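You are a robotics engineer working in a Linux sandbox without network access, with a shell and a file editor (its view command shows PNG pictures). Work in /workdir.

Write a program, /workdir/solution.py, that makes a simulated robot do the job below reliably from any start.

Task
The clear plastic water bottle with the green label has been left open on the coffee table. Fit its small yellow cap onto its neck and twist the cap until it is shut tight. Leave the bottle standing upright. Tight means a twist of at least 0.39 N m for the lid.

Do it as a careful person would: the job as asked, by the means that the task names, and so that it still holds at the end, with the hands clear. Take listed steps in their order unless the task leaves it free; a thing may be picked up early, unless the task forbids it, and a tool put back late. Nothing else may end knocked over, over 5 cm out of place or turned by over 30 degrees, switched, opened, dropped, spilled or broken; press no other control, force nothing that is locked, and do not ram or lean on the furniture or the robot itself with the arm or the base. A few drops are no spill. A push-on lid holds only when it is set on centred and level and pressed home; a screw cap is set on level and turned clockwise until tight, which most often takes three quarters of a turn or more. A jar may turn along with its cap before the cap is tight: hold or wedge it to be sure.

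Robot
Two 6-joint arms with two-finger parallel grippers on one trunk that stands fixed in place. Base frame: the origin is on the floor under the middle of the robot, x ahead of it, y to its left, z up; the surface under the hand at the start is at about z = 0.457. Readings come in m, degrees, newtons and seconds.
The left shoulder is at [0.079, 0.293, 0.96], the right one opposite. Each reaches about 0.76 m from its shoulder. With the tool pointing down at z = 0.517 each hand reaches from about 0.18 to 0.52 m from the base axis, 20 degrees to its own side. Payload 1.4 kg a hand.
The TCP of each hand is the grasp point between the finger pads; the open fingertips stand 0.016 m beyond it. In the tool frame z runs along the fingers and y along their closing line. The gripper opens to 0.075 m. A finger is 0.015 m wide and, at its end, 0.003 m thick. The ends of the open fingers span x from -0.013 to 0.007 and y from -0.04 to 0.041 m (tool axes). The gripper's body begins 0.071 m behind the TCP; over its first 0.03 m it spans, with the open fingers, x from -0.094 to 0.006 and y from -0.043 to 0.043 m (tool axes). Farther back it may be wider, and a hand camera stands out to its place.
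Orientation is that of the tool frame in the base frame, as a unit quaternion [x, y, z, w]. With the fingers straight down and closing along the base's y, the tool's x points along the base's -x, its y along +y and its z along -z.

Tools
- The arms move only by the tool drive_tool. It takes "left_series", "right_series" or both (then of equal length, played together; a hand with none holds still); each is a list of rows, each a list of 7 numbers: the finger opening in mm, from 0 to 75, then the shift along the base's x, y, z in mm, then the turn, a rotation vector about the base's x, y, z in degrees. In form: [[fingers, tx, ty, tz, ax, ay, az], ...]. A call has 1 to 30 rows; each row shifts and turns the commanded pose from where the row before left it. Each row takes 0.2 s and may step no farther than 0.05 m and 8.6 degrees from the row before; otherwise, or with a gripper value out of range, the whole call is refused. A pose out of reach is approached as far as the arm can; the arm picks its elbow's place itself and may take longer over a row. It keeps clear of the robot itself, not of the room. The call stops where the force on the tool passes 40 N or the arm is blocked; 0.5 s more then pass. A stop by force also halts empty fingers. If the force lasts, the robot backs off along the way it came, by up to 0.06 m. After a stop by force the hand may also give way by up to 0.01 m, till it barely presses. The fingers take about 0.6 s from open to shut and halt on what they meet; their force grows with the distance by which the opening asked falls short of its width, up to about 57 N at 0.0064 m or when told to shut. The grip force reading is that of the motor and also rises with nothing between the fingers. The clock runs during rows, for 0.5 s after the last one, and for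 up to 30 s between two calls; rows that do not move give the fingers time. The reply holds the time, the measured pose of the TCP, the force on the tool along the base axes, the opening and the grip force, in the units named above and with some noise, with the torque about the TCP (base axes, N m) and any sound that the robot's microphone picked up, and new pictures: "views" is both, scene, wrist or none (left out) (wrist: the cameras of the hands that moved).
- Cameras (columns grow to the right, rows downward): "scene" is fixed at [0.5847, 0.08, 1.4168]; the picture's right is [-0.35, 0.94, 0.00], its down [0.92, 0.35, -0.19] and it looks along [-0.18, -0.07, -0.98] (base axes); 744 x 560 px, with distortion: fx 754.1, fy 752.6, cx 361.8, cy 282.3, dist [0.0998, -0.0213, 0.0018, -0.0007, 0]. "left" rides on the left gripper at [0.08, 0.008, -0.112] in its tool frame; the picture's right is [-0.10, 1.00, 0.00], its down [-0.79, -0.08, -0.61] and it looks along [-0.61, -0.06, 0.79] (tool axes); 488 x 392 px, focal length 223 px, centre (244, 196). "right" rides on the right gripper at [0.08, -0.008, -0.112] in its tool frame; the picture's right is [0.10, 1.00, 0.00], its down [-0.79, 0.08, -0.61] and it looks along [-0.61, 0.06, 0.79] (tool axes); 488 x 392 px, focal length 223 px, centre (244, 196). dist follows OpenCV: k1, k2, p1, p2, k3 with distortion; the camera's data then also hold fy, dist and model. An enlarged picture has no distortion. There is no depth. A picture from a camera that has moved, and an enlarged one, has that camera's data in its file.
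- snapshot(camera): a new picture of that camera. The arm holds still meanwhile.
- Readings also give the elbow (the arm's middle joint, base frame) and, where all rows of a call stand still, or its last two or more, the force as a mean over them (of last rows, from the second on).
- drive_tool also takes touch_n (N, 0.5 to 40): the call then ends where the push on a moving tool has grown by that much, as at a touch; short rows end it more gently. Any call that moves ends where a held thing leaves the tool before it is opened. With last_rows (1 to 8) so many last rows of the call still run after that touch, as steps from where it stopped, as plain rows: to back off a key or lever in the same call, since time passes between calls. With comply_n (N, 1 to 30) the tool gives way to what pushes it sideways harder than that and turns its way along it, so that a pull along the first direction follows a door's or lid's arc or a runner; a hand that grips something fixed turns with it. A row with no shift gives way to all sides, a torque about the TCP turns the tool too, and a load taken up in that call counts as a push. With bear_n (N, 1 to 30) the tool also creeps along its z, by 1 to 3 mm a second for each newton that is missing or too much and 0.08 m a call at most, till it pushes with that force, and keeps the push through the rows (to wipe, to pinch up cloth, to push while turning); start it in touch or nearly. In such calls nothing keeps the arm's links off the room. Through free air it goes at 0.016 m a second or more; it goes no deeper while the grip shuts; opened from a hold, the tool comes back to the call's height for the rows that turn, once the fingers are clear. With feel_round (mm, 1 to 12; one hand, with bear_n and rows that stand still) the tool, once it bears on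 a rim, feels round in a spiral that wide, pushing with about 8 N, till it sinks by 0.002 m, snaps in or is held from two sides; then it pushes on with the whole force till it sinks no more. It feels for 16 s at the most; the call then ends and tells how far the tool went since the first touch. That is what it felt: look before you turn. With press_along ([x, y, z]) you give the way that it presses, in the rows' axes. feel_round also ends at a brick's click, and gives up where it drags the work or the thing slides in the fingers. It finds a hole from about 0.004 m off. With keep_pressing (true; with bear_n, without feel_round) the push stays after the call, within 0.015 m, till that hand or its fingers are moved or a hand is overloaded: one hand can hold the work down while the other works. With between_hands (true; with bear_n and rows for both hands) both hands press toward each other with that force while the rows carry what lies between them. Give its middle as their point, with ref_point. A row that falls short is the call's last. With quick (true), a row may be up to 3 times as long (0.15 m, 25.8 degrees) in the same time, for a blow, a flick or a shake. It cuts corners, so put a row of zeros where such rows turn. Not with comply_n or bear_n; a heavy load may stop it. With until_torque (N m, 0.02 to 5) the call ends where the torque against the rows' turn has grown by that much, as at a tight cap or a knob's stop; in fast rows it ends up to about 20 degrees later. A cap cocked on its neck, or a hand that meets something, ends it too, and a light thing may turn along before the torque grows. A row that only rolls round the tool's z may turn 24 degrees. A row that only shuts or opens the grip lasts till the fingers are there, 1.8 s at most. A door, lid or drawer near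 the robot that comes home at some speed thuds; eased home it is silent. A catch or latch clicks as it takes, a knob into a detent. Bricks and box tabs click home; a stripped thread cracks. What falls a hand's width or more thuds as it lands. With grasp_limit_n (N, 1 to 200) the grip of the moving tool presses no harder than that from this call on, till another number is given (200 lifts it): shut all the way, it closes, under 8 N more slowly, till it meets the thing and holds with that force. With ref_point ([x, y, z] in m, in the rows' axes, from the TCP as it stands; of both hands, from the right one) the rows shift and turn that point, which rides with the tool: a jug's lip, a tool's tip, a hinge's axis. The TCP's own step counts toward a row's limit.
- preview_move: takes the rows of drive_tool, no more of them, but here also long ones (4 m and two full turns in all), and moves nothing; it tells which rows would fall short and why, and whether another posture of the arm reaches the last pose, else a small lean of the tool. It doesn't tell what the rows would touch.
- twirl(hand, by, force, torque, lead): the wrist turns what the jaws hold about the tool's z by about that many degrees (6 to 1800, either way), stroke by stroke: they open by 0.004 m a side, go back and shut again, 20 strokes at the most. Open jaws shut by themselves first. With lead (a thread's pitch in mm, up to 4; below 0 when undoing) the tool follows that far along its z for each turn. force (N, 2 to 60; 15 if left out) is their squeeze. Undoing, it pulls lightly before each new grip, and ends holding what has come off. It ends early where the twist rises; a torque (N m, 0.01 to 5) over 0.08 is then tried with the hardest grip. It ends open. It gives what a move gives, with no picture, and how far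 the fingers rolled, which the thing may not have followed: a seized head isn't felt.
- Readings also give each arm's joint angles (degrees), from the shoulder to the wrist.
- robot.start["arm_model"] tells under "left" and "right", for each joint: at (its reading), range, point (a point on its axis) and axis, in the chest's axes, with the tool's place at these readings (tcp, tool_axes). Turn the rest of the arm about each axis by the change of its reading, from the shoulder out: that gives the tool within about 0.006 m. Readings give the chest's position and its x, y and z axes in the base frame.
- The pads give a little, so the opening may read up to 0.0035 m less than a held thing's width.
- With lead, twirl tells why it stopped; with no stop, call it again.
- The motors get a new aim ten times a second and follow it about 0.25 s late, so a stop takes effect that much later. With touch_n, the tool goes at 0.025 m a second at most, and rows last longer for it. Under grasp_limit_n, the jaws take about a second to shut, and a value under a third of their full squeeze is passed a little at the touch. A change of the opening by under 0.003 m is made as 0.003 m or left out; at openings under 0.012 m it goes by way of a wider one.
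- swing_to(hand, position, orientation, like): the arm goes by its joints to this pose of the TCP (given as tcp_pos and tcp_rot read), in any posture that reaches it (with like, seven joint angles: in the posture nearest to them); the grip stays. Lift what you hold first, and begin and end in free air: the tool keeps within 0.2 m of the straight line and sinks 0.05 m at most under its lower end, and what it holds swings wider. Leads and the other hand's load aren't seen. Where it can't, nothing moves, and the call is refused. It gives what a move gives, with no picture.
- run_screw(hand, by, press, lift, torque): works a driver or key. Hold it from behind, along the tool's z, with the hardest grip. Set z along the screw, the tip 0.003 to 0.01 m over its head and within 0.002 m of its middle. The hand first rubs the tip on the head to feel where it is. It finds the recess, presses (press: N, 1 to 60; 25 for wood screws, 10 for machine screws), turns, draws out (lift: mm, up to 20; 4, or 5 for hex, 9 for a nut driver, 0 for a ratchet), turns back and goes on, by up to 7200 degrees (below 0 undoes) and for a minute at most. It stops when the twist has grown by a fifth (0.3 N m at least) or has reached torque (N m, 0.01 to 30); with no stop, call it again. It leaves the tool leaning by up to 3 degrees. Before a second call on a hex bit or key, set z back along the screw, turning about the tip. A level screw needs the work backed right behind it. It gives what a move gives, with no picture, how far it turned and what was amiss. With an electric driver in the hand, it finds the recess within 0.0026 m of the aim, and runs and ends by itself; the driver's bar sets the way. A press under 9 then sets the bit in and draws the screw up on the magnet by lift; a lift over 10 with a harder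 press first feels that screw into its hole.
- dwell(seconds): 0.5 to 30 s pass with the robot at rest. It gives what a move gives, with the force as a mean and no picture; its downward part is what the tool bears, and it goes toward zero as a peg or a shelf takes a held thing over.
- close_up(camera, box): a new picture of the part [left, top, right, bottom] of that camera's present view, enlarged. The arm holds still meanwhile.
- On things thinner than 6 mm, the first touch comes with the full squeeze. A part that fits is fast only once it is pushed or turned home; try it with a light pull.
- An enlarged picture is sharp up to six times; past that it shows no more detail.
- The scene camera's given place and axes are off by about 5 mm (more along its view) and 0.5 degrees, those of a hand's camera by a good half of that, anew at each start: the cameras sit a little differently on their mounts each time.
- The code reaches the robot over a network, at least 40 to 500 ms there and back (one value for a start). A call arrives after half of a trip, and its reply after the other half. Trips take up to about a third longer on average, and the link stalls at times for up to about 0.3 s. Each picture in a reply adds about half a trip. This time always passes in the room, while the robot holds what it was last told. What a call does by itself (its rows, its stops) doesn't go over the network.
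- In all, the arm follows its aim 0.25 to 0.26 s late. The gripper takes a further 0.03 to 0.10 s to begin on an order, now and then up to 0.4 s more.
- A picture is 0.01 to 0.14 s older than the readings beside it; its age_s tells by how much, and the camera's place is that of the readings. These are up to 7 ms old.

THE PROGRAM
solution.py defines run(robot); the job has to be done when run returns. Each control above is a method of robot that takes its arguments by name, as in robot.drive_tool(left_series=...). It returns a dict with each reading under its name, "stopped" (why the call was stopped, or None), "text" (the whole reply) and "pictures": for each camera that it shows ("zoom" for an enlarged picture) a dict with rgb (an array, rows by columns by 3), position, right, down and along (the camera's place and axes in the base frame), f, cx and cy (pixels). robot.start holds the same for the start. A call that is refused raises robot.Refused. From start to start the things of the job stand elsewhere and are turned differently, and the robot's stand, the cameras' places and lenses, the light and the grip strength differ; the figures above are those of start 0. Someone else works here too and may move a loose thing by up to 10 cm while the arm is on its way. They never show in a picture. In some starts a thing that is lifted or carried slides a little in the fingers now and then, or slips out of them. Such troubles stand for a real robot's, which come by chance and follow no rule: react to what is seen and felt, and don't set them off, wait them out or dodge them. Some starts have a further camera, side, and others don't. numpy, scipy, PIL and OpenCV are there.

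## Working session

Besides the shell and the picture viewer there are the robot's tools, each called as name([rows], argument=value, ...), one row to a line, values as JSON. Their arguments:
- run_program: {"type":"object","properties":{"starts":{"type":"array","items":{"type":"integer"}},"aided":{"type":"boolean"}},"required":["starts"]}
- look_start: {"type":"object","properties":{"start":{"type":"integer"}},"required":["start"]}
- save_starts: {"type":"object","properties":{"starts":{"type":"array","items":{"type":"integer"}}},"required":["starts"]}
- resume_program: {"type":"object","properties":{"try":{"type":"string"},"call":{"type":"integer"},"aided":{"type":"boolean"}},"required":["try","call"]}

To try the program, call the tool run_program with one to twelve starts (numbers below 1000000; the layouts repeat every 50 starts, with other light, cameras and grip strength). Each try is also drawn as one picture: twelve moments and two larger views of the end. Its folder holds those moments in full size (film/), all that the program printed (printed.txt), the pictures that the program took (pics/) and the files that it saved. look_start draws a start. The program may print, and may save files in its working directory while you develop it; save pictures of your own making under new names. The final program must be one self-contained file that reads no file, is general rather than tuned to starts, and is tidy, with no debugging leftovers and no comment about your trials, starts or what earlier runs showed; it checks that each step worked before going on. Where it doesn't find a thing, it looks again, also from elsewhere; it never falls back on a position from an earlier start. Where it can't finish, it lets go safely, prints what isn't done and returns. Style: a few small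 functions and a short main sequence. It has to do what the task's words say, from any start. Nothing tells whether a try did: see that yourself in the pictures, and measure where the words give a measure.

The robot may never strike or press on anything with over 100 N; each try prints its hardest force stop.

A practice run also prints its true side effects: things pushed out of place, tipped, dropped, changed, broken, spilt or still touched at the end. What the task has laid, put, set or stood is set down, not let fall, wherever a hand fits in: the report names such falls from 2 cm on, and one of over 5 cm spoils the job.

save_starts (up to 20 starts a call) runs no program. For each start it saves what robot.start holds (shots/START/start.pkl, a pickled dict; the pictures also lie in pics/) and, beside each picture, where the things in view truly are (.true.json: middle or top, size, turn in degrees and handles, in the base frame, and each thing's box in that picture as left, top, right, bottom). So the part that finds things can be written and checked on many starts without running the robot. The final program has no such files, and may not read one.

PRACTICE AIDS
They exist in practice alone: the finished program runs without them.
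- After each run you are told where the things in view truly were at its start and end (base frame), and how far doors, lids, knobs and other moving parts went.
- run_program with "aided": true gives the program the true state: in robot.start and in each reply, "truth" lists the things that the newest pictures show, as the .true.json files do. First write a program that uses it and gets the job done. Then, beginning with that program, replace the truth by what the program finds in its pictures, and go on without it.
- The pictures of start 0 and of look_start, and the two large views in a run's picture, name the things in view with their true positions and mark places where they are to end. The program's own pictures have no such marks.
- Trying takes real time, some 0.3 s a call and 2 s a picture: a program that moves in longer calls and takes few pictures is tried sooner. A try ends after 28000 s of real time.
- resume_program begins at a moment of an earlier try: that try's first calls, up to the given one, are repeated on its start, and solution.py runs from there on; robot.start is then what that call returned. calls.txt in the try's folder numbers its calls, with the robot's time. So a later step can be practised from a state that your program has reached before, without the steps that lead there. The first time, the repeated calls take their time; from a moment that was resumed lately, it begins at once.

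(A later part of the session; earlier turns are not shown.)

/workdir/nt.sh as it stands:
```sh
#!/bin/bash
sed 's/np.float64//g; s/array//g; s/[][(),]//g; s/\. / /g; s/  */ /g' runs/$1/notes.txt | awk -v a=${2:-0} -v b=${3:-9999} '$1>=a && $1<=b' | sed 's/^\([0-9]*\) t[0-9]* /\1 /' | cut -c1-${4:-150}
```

run_program(starts=[164,200,203,206,208,214,220,225,258,264], aided=true)

```text
start 164: the program ran to its end; ended at 204 s after 127 calls; force stops 0; side effects: none; picture: runs/043_start164/film.png
truly, at the start (base frame, m): water bottle middle [0.47, 0.207, 0.563], turned -21.0 degrees; cologne pump middle [0.381, 0.369, 0.621], slid to -0.0 (shut 0.0, open 0.014); lemon cologne bottle middle [0.389, 0.361, 0.526], turned -135.0 degrees; lid middle [0.516, 0.021, 0.463], turned -135.0 degrees
truly, at the end (base frame, m): water bottle middle [0.47, 0.208, 0.563], turned -24.0 degrees; cologne pump middle [0.381, 0.369, 0.621], slid to -0.0 (shut 0.0, open 0.014); lid middle [0.47, 0.208, 0.667], turned -25.0 degrees; lemon cologne bottle middle [0.389, 0.361, 0.526], turned -135.0 degrees; backgammon checker middle [0.153, 0.405, 0.469], turned -135.0 degrees; backgammon checker middle [0.128, 0.38, 0.469], turned -135.0 degrees
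truly, parts that move: cologne pump slides from 0 (shut) to 14 (open) mm: -0 at the start, -0 to -0 on the way, -0 at the end; television remote channel three key slides from 0 (shut) to 3 (open) mm: -0 at the start, -0 to -0 on the way, -0 at the end; television remote channel four key slides from 0 (shut) to 3 (open) mm: -0 at the start, -0 to -0 on the way, -0 at the end; air conditioner remote power key slides from 0 (shut) to 3 (open) mm: -0 at the start, -0 to -0 on the way, -0 at the end; television remote channel two key slides from 0 (shut) to 3 (open) mm: -0 at the start, -0 to -0 on the way, -0 at the end; television remote channel one key slides from 0 (shut) to 3 (open) mm: -0 at the start, -0 to -0 on the way, -0 at the end; television remote last channel key slides from 0 (shut) to 3 (open) mm: -0 at the start, -0 to -0 on the way, -0 at the end; air conditioner remote warmer key slides from 0 (shut) to 3 (open) mm: -0 at the start, -0 to -0 on the way, -0 at the end

start 200: the program ran to its end; ended at 207 s after 144 calls; force stops 0; side effects: none; picture: runs/043_start200/film.png
truly, at the start (base frame, m): water bottle middle [0.564, 0.136, 0.563], turned 72.0 degrees; cologne pump middle [0.452, 0.298, 0.621], slid to -0.0 (shut 0.0, open 0.014); lemon cologne bottle middle [0.46, 0.29, 0.526], turned -135.0 degrees; lid middle [0.587, -0.049, 0.463], turned -135.0 degrees; backgammon checker middle [0.224, 0.334, 0.469], turned -135.0 degrees
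truly, at the end (base frame, m): water bottle middle [0.56, 0.13, 0.563], turned 72.0 degrees; cologne pump middle [0.452, 0.298, 0.621], slid to -0.0 (shut 0.0, open 0.014); lid middle [0.56, 0.13, 0.667], turned -19.0 degrees; lemon cologne bottle middle [0.46, 0.29, 0.526], turned -135.0 degrees; backgammon checker middle [0.224, 0.334, 0.469], turned -135.0 degrees; backgammon checker middle [0.199, 0.309, 0.469], turned -135.0 degrees; die middle [0.272, 0.484, 0.471], turned -80.0 degrees; die middle [0.269, 0.523, 0.471], turned -115.0 degrees; backgammon case middle [0.266, 0.512, 0.471], turned -45.0 degrees
truly, parts that move: cologne pump slides from 0 (shut) to 14 (open) mm: -0 at the start, -0 to -0 on the way, -0 at the end; television remote channel three key slides from 0 (shut) to 3 (open) mm: -0 at the start, -0 to -0 on the way, -0 at the end; television remote channel four key slides from 0 (shut) to 3 (open) mm: -0 at the start, -0 to -0 on the way, -0 at the end; television remote channel one key slides from 0 (shut) to 3 (open) mm: -0 at the start, -0 to -0 on the way, -0 at the end; air conditioner remote power key slides from 0 (shut) to 3 (open) mm: -0 at the start, -0 to -0 on the way, -0 at the end; television remote channel two key slides from 0 (shut) to 3 (open) mm: -0 at the start, -0 to -0 on the way, -0 at the end; television remote last channel key slides from 0 (shut) to 3 (open) mm: -0 at the start, -0 to -0 on the way, -0 at the end; air conditioner remote warmer key slides from 0 (shut) to 3 (open) mm: -0 at the start, -0 to -0 on the way, -0 at the end

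start 203: the program ran to its end; ended at 235 s after 166 calls; force stops 0; side effects: none; picture: runs/043_start203/film.png
truly, at the start (base frame, m): water bottle middle [0.593, 0.05, 0.563], turned -73.0 degrees; cologne pump middle [0.452, 0.298, 0.621], slid to -0.0 (shut 0.0, open 0.014); lemon cologne bottle middle [0.46, 0.29, 0.526], turned -135.0 degrees
truly, at the end (base frame, m): water bottle middle [0.582, 0.05, 0.563], turned -72.0 degrees; cologne pump middle [0.452, 0.298, 0.621], slid to -0.0 (shut 0.0, open 0.014); lemon cologne bottle middle [0.46, 0.29, 0.526], turned -135.0 degrees; backgammon checker middle [0.224, 0.334, 0.469], turned -135.0 degrees; backgammon checker middle [0.199, 0.309, 0.469], turned -135.0 degrees; lid middle [0.582, 0.05, 0.667], turned -23.0 degrees; die middle [0.272, 0.484, 0.471], turned -80.0 degrees; die middle [0.269, 0.523, 0.471], turned -115.0 degrees; backgammon case middle [0.266, 0.512, 0.471], turned -45.0 degrees
truly, parts that move: cologne pump slides from 0 (shut) to 14 (open) mm: -0 at the start, -0 to -0 on the way, -0 at the end; television remote channel three key slides from 0 (shut) to 3 (open) mm: -0 at the start, -0 to -0 on the way, -0 at the end; television remote channel four key slides from 0 (shut) to 3 (open) mm: -0 at the start, -0 to -0 on the way, -0 at the end; air conditioner remote power key slides from 0 (shut) to 3 (open) mm: -0 at the start, -0 to -0 on the way, -0 at the end; television remote channel two key slides from 0 (shut) to 3 (open) mm: -0 at the start, -0 to -0 on the way, -0 at the end; television remote channel one key slides from 0 (shut) to 3 (open) mm: -0 at the start, -0 to -0 on the way, -0 at the end; television remote last channel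 key slides from 0 (shut) to 3 (open) mm: -0 at the start, -0 to -0 on the way, -0 at the end; television remote softer key slides from 0 (shut) to 3 (open) mm: -0 at the start, -0 to -0 on the way, -0 at the end

start 206: the program ran to its end; ended at 252 s after 160 calls; force stops 0; side effects: none; picture: runs/043_start206/film.png
truly, at the start (base frame, m): water bottle middle [0.26, -0.047, 0.563], turned -22.0 degrees; cologne pump middle [0.345, 0.263, 0.621], slid to -0.0 (shut 0.0, open 0.014); lid middle [0.481, -0.085, 0.463], turned -135.0 degrees; lemon cologne bottle middle [0.354, 0.255, 0.526], turned -135.0 degrees
truly, at the end (base frame, m): water bottle middle [0.274, -0.043, 0.563], turned -21.0 degrees; cologne pump middle [0.345, 0.263, 0.621], slid to -0.0 (shut 0.0, open 0.014); lemon cologne bottle middle [0.354, 0.255, 0.526], turned -135.0 degrees; lid middle [0.274, -0.043, 0.667], turned 42.0 degrees; turkish delight middle [0.462, 0.406, 0.478], turned -135.0 degrees; turkish delight middle [0.484, 0.385, 0.478], turned -119.0 degrees; turkish delight middle [0.505, 0.363, 0.478], turned -103.0 degrees; turkish delight middle [0.485, 0.429, 0.478], turned -127.0 degrees; turkish delight middle [0.506, 0.407, 0.478], turned -111.0 degrees; meze plate middle [0.495, 0.396, 0.47], turned -135.0 degrees; turkish delight middle [0.528, 0.386, 0.478], turned -96.0 degrees; backgammon checker middle [0.338, 0.519, 0.469], turned -135.0 degrees; backgammon checker middle [0.118, 0.299, 0.469], turned -135.0 degrees
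truly, parts that move: cologne pump slides from 0 (shut) to 14 (open) mm: -0 at the start, -0 to -0 on the way, -0 at the end; television remote louder key slides from 0 (shut) to 3 (open) mm: -0 at the start, -0 to -0 on the way, -0 at the end; handset drawer slides from 0 (shut) to 208 (open) mm: 0 at the start, 0 to 0 on the way, 0 at the end; television remote channel four key slides from 0 (shut) to 3 (open) mm: -0 at the start, -0 to -0 on the way, -0 at the end; television remote channel three key slides from 0 (shut) to 3 (open) mm: -0 at the start, -0 to -0 on the way, -0 at the end; air conditioner remote power key slides from 0 (shut) to 3 (open) mm: -0 at the start, -0 to -0 on the way, -0 at the end; television remote channel two key slides from 0 (shut) to 3 (open) mm: -0 at the start, -0 to -0 on the way, -0 at the end; television remote channel one key slides from 0 (shut) to 3 (open) mm: -0 at the start, -0 to -0 on the way, -0 at the end

start 208: the program ran to its end; ended at 246 s after 143 calls; force stops 0; side effects: none; picture: runs/043_start208/film.png
truly, at the start (base frame, m): water bottle middle [0.287, 0.003, 0.563], turned 47.0 degrees; cologne pump middle [0.381, 0.298, 0.621], slid to -0.0 (shut 0.0, open 0.014); lemon cologne bottle middle [0.389, 0.29, 0.526], turned -135.0 degrees; lid middle [0.516, -0.049, 0.463], turned -135.0 degrees
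truly, at the end (base frame, m): water bottle middle [0.299, 0.005, 0.563], turned 47.0 degrees; cologne pump middle [0.381, 0.298, 0.621], slid to -0.0 (shut 0.0, open 0.014); lemon cologne bottle middle [0.389, 0.29, 0.526], turned -135.0 degrees; lid middle [0.299, 0.005, 0.667], turned 25.0 degrees; turkish delight middle [0.498, 0.441, 0.478], turned -135.0 degrees; backgammon checker middle [0.153, 0.334, 0.469], turned -135.0 degrees; die middle [0.202, 0.484, 0.471], turned -80.0 degrees; backgammon checker middle [0.128, 0.309, 0.469], turned -135.0 degrees; meze plate middle [0.53, 0.431, 0.47], turned -135.0 degrees
truly, parts that move: cologne pump slides from 0 (shut) to 14 (open) mm: -0 at the start, -0 to -0 on the way, -0 at the end; television remote channel three key slides from 0 (shut) to 3 (open) mm: -0 at the start, -0 to -0 on the way, -0 at the end; air conditioner remote power key slides from 0 (shut) to 3 (open) mm: -0 at the start, -0 to -0 on the way, -0 at the end; television remote channel one key slides from 0 (shut) to 3 (open) mm: -0 at the start, -0 to -0 on the way, -0 at the end; television remote softer key slides from 0 (shut) to 3 (open) mm: -0 at the start, -0 to -0 on the way, -0 at the end; air conditioner remote warmer key slides from 0 (shut) to 3 (open) mm: -0 at the start, -0 to -0 on the way, -0 at the end; air conditioner remote cooler key slides from 0 (shut) to 3 (open) mm: -0 at the start, -0 to -0 on the way, -0 at the end; television remote next channel key slides from 0 (shut) to 3 (open) mm: -0 at the start, -0 to -0 on the way, -0 at the end

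start 214: the program ran to its end; ended at 172 s after 124 calls; force stops 0; side effects: none; picture: runs/043_start214/film.png
truly, at the start (base frame, m): water bottle middle [0.47, 0.207, 0.563], turned -21.0 degrees; cologne pump middle [0.381, 0.369, 0.621], slid to -0.0 (shut 0.0, open 0.014); lemon cologne bottle middle [0.389, 0.361, 0.526], turned -135.0 degrees; lid middle [0.516, 0.021, 0.463], turned -135.0 degrees; television remote channel three key middle [0.588, 0.238, 0.477], slid to -0.0 (shut 0.0, open 0.003); television remote channel one key middle [0.605, 0.255, 0.477], slid to -0.0 (shut 0.0, open 0.003); turkish delight middle [0.54, 0.47, 0.478], turned -103.0 degrees; television remote channel four key middle [0.605, 0.221, 0.477], slid to -0.0 (shut 0.0, open 0.003); television remote softer key middle [0.626, 0.276, 0.477], slid to -0.0 (shut 0.0, open 0.003); turkish delight middle [0.519, 0.491, 0.478], turned -119.0 degrees; television remote channel two key middle [0.622, 0.238, 0.477], slid to -0.0 (shut 0.0, open 0.003); turkish delight middle [0.498, 0.512, 0.478], turned -135.0 degrees; television remote last channel key middle [0.643, 0.259, 0.477], slid to -0.0 (shut 0.0, open 0.003); television remote louder key middle [0.649, 0.298, 0.477], slid to -0.0 (shut 0.0, open 0.003); turkish delight middle [0.563, 0.492, 0.478], turned -96.0 degrees; turkish delight middle [0.541, 0.514, 0.478], turned -111.0 degrees
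truly, at the end (base frame, m): water bottle middle [0.471, 0.207, 0.563], turned -22.0 degrees; cologne pump middle [0.381, 0.369, 0.621], slid to -0.0 (shut 0.0, open 0.014); lid middle [0.471, 0.207, 0.667], turned -27.0 degrees; lemon cologne bottle middle [0.389, 0.361, 0.526], turned -135.0 degrees; backgammon checker middle [0.153, 0.405, 0.469], turned -135.0 degrees; backgammon checker middle [0.128, 0.38, 0.469], turned -135.0 degrees
truly, parts that move: cologne pump slides from 0 (shut) to 14 (open) mm: -0 at the start, -0 to -0 on the way, -0 at the end; television remote channel three key slides from 0 (shut) to 3 (open) mm: -0 at the start, -0 to -0 on the way, -0 at the end; television remote channel one key slides from 0 (shut) to 3 (open) mm: -0 at the start, -0 to -0 on the way, -0 at the end; television remote channel four key slides from 0 (shut) to 3 (open) mm: -0 at the start, -0 to -0 on the way, -0 at the end; television remote softer key slides from 0 (shut) to 3 (open) mm: -0 at the start, -0 to -0 on the way, -0 at the end; television remote channel two key slides from 0 (shut) to 3 (open) mm: -0 at the start, -0 to -0 on the way, -0 at the end; television remote last channel key slides from 0 (shut) to 3 (open) mm: -0 at the start, -0 to -0 on the way, -0 at the end; television remote louder key slides from 0 (shut) to 3 (open) mm: -0 at the start, -0 to -0 on the way, -0 at the end

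start 220: the program ran to its end; ended at 222 s after 153 calls; force stops 0; side effects: none; picture: runs/043_start220/film.png
truly, at the start (base frame, m): water bottle middle [0.279, -0.013, 0.563], turned 138.0 degrees; cologne pump middle [0.345, 0.263, 0.621], slid to -0.0 (shut 0.0, open 0.014); lemon cologne bottle middle [0.354, 0.255, 0.526], turned -135.0 degrees; lid middle [0.481, -0.085, 0.463], turned -135.0 degrees; television remote channel three key middle [0.553, 0.132, 0.477], slid to -0.0 (shut 0.0, open 0.003); television remote channel four key middle [0.57, 0.115, 0.477], slid to -0.0 (shut 0.0, open 0.003); television remote channel one key middle [0.57, 0.148, 0.477], slid to -0.0 (shut 0.0, open 0.003); television remote channel two key middle [0.587, 0.132, 0.477], slid to -0.0 (shut 0.0, open 0.003); television remote softer key middle [0.591, 0.17, 0.477], slid to -0.0 (shut 0.0, open 0.003); television remote last channel key middle [0.608, 0.153, 0.477], slid to -0.0 (shut 0.0, open 0.003); television remote louder key middle [0.614, 0.192, 0.477], slid to -0.0 (shut 0.0, open 0.003); television remote middle [0.608, 0.17, 0.466], turned -45.0 degrees; television remote next channel key middle [0.631, 0.175, 0.477], slid to -0.0 (shut 0.0, open 0.003)
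truly, at the end (base frame, m): water bottle middle [0.286, -0.012, 0.563], turned 138.0 degrees; cologne pump middle [0.345, 0.263, 0.621], slid to -0.0 (shut 0.0, open 0.014); lemon cologne bottle middle [0.354, 0.255, 0.526], turned -135.0 degrees; lid middle [0.286, -0.012, 0.667], turned 17.0 degrees; turkish delight middle [0.462, 0.406, 0.478], turned -135.0 degrees; turkish delight middle [0.484, 0.385, 0.478], turned -119.0 degrees; turkish delight middle [0.505, 0.363, 0.478], turned -103.0 degrees; turkish delight middle [0.485, 0.429, 0.478], turned -127.0 degrees; turkish delight middle [0.506, 0.407, 0.478], turned -111.0 degrees; meze plate middle [0.495, 0.396, 0.47], turned -135.0 degrees; turkish delight middle [0.528, 0.386, 0.478], turned -96.0 degrees; backgammon checker middle [0.338, 0.519, 0.469], turned -135.0 degrees; die middle [0.166, 0.449, 0.471], turned -80.0 degrees; backgammon checker middle [0.363, 0.544, 0.469], turned -135.0 degrees; backgammon checker middle [0.118, 0.299, 0.469], turned -135.0 degrees
truly, parts that move: cologne pump slides from 0 (shut) to 14 (open) mm: -0 at the start, -0 to -0 on the way, -0 at the end; television remote channel three key slides from 0 (shut) to 3 (open) mm: -0 at the start, -0 to -0 on the way, -0 at the end; television remote channel four key slides from 0 (shut) to 3 (open) mm: -0 at the start, -0 to -0 on the way, -0 at the end; television remote channel one key slides from 0 (shut) to 3 (open) mm: -0 at the start, -0 to -0 on the way, -0 at the end; television remote channel two key slides from 0 (shut) to 3 (open) mm: -0 at the start, -0 to -0 on the way, -0 at the end; television remote softer key slides from 0 (shut) to 3 (open) mm: -0 at the start, -0 to -0 on the way, -0 at the end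; television remote last channel key slides from 0 (shut) to 3 (open) mm: -0 at the start, -0 to -0 on the way, -0 at the end; television remote louder key slides from 0 (shut) to 3 (open) mm: -0 at the start, -0 to -0 on the way, -0 at the end

start 225: the program ran to its end; ended at 191 s after 140 calls; force stops 0; side effects: none; picture: runs/043_start225/film.png
truly, at the start (base frame, m): water bottle middle [0.269, 0.069, 0.563], turned -127.0 degrees; cologne pump middle [0.381, 0.369, 0.621], slid to -0.0 (shut 0.0, open 0.014); lemon cologne bottle middle [0.389, 0.361, 0.526], turned -135.0 degrees; lid middle [0.516, 0.021, 0.463], turned -135.0 degrees
truly, at the end (base frame, m): water bottle middle [0.288, 0.069, 0.563], turned -127.0 degrees; cologne pump middle [0.381, 0.369, 0.621], slid to -0.0 (shut 0.0, open 0.014); lid middle [0.288, 0.069, 0.667], turned 18.0 degrees; lemon cologne bottle middle [0.389, 0.361, 0.526], turned -135.0 degrees; backgammon checker middle [0.153, 0.405, 0.469], turned -135.0 degrees; backgammon checker middle [0.128, 0.38, 0.469], turned -135.0 degrees
truly, parts that move: cologne pump slides from 0 (shut) to 14 (open) mm: -0 at the start, -0 to -0 on the way, -0 at the end; television remote channel four key slides from 0 (shut) to 3 (open) mm: -0 at the start, -0 to -0 on the way, -0 at the end; television remote channel three key slides from 0 (shut) to 3 (open) mm: -0 at the start, -0 to -0 on the way, -0 at the end; air conditioner remote power key slides from 0 (shut) to 3 (open) mm: -0 at the start, -0 to -0 on the way, -0 at the end; television remote channel two key slides from 0 (shut) to 3 (open) mm: -0 at the start, -0 to -0 on the way, -0 at the end; television remote channel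 one key slides from 0 (shut) to 3 (open) mm: -0 at the start, -0 to -0 on the way, -0 at the end; television remote last channel key slides from 0 (shut) to 3 (open) mm: -0 at the start, -0 to -0 on the way, -0 at the end; air conditioner remote warmer key slides from 0 (shut) to 3 (open) mm: -0 at the start, -0 to -0 on the way, -0 at the end

start 258: the program ran to its end; ended at 206 s after 139 calls; force stops 0; side effects: none; picture: runs/043_start258/film.png
truly, at the start (base frame, m): water bottle middle [0.287, 0.003, 0.563], turned 47.0 degrees; cologne pump middle [0.381, 0.298, 0.621], slid to -0.0 (shut 0.0, open 0.014); lemon cologne bottle middle [0.389, 0.29, 0.526], turned -135.0 degrees; lid middle [0.516, -0.049, 0.463], turned -135.0 degrees; television remote channel three key middle [0.588, 0.167, 0.477], slid to -0.0 (shut 0.0, open 0.003)
truly, at the end (base frame, m): water bottle middle [0.301, 0.007, 0.563], turned 48.0 degrees; cologne pump middle [0.381, 0.298, 0.621], slid to -0.0 (shut 0.0, open 0.014); lemon cologne bottle middle [0.389, 0.29, 0.526], turned -135.0 degrees; lid middle [0.301, 0.007, 0.667], turned 12.0 degrees; backgammon checker middle [0.153, 0.334, 0.469], turned -135.0 degrees; turkish delight middle [0.498, 0.441, 0.478], turned -135.0 degrees; backgammon checker middle [0.128, 0.309, 0.469], turned -135.0 degrees; turkish delight middle [0.519, 0.42, 0.478], turned -119.0 degrees; die middle [0.202, 0.484, 0.471], turned -80.0 degrees; turkish delight middle [0.54, 0.399, 0.478], turned -103.0 degrees
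truly, parts that move: cologne pump slides from 0 (shut) to 14 (open) mm: -0 at the start, -0 to -0 on the way, -0 at the end; television remote channel three key slides from 0 (shut) to 3 (open) mm: -0 at the start, -0 to -0 on the way, -0 at the end; television remote channel four key slides from 0 (shut) to 3 (open) mm: -0 at the start, -0 to -0 on the way, -0 at the end; air conditioner remote power key slides from 0 (shut) to 3 (open) mm: -0 at the start, -0 to -0 on the way, -0 at the end; television remote channel one key slides from 0 (shut) to 3 (open) mm: -0 at the start, -0 to -0 on the way, -0 at the end; television remote last channel key slides from 0 (shut) to 3 (open) mm: -0 at the start, -0 to -0 on the way, -0 at the end; television remote softer key slides from 0 (shut) to 3 (open) mm: -0 at the start, -0 to -0 on the way, -0 at the end; air conditioner remote warmer key slides from 0 (shut) to 3 (open) mm: -0 at the start, -0 to -0 on the way, -0 at the end

start 264: the program ran to its end; ended at 212 s after 125 calls; force stops 0; side effects: none; picture: runs/043_start264/film.png
truly, at the start (base frame, m): water bottle middle [0.47, 0.207, 0.563], turned -21.0 degrees; cologne pump middle [0.381, 0.369, 0.621], slid to -0.0 (shut 0.0, open 0.014); lemon cologne bottle middle [0.389, 0.361, 0.526], turned -135.0 degrees; lid middle [0.516, 0.021, 0.463], turned -135.0 degrees
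truly, at the end (base frame, m): water bottle middle [0.47, 0.209, 0.563], turned -22.0 degrees; cologne pump middle [0.381, 0.369, 0.621], slid to -0.0 (shut 0.0, open 0.014); lid middle [0.47, 0.209, 0.667], turned -20.0 degrees; lemon cologne bottle middle [0.389, 0.361, 0.526], turned -135.0 degrees; backgammon checker middle [0.153, 0.405, 0.469], turned -135.0 degrees; backgammon checker middle [0.128, 0.38, 0.469], turned -135.0 degrees
truly, parts that move: cologne pump slides from 0 (shut) to 14 (open) mm: -0 at the start, -0 to -0 on the way, -0 at the end; television remote channel three key slides from 0 (shut) to 3 (open) mm: -0 at the start, -0 to -0 on the way, -0 at the end; television remote channel four key slides from 0 (shut) to 3 (open) mm: -0 at the start, -0 to -0 on the way, -0 at the end; television remote channel one key slides from 0 (shut) to 3 (open) mm: -0 at the start, -0 to -0 on the way, -0 at the end; air conditioner remote power key slides from 0 (shut) to 3 (open) mm: -0 at the start, -0 to -0 on the way, -0 at the end; television remote channel two key slides from 0 (shut) to 3 (open) mm: -0 at the start, -0 to -0 on the way, -0 at the end; television remote last channel key slides from 0 (shut) to 3 (open) mm: -0 at the start, -0 to -0 on the way, -0 at the end; air conditioner remote warmer key slides from 0 (shut) to 3 (open) mm: -0 at the start, -0 to -0 on the way, -0 at the end
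```

```bash
cd /workdir; python3 sm.py 043 330; cat runs/043*/printed.txt; grep -c FAIL runs/043*/notes.txt
```

```text
164: [t203 470 208 667 t0 t0 turned 262] SU4 PI11 SE21 hT CH45 HO46 MA60 TI61 WF13:.06/.09 WT14:.58/.77 WT2:.55/.68 WI115 WI125
200: [t207 560 130 667 t0 t0 turned 264] SU4 PI11 SE21 hT CH45 HO46 c(2.7 41.1 78 0.6) MA65 c(11.5 20 22.8 110) CARRY TI77 WF13:.07/.02 WT12:.58/.67 WT2:.52/.74 PU128 CARRY WI134 WI142
203: [t234 582 50 667 t0 t0 turned 263] SU4 PI11 c(9 26.3 48) DRAW -6.8 -0. 8.7 SE42 hT CH68 HO69 c(2.7 33.7 78 0.6) MA83 c(328 20 15.4 110) CARRY TI95 WF13:.06/.14 WT12:.62/.68 WT2:.48/.74 PU150 CARRY WI156 WI164
206: [t252 274 -43 667 t0 t0 turned 266] SU4 PI11 SE21 c(4.5 98.6) hT CH47 HO48 c(16.3 99.3 72 0.6) MA75 c(524 0 40.7 130) CARRY TI88 WF12:.09/.06 WT12:.50/.64 WT3:.57/.70 PU141 CARRY WI146 c(3 82.8) WI158
208: [t245 299 5 667 t0 t0 turned 263] SU4 T:would meet the robot's body 0.006@8 PI11 SE21 c(3 83.9) hT CH45 HO46 MA62 c(288 0 47 130) CARRY TI73 WF13:.03/.02 WT12:.53/.66 WT2:.54/.68 PU126 CARRY WI131 WI141
214: [t172 471 207 667 t0 t0 turned 264] SU4 PI11 SE21 hT CH43 HO44 MA57 TI58 WF13:.13/.11 WT12:.57/.68 WT2:.52/.76 WI112 WI122
220: [t222 286 -12 667 t0 t0 turned 263] SU4 PI11 SE21 c(3 82) hT CH55 HO56 MA70 c(438 0 45.1 130) CARRY TI81 WF13:.12/.10 WT11:.54/.63 WT3:.65/.71 PU134 CARRY WI139 c(3 81.3) WI151
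225: [t191 288 69 667 t0 t0 turned 261] SU4 PI11 SE21 c(3 91.4) hT CH48 HO49 MA60 c(160 0 53.2 130) CARRY TI71 WF13:.13/.14 WT13:.46/.71 WT2:.54/.63 PU124 CARRY WI129 WI138
258: [t206 301 7 667 t0 t0 turned 263] SU4 PI11 SE21 c(3 84.1) hT CH49 HO50 MA61 c(277 0 50.2 130) CARRY TI72 WF13:.09/.07 WT11:.52/.59 WT2:.52/.65 PU122 CARRY WI127 WI137
264: [t211 470 209 667 t0 t0 turned 260] SU4 PI11 SE21 hT CH45 HO46 MA59 TI60 WF13:.10/.08 WT13:.53/.65 WT2:.55/.61 WI113 WI123
runs/043_start164/notes.txt:0
runs/043_start200/notes.txt:0
runs/043_start203/notes.txt:0
runs/043_start206/notes.txt:0
runs/043_start208/notes.txt:0
runs/043_start214/notes.txt:0
runs/043_start220/notes.txt:0
runs/043_start225/notes.txt:0
runs/043_start258/notes.txt:0
runs/043_start264/notes.txt:0
```

```bash
cd /workdir; ./nt.sh runs/043_start208 0 16 220
```

```text
sed: can't read runs/runs/043_start208/notes.txt: No such file or directory
```

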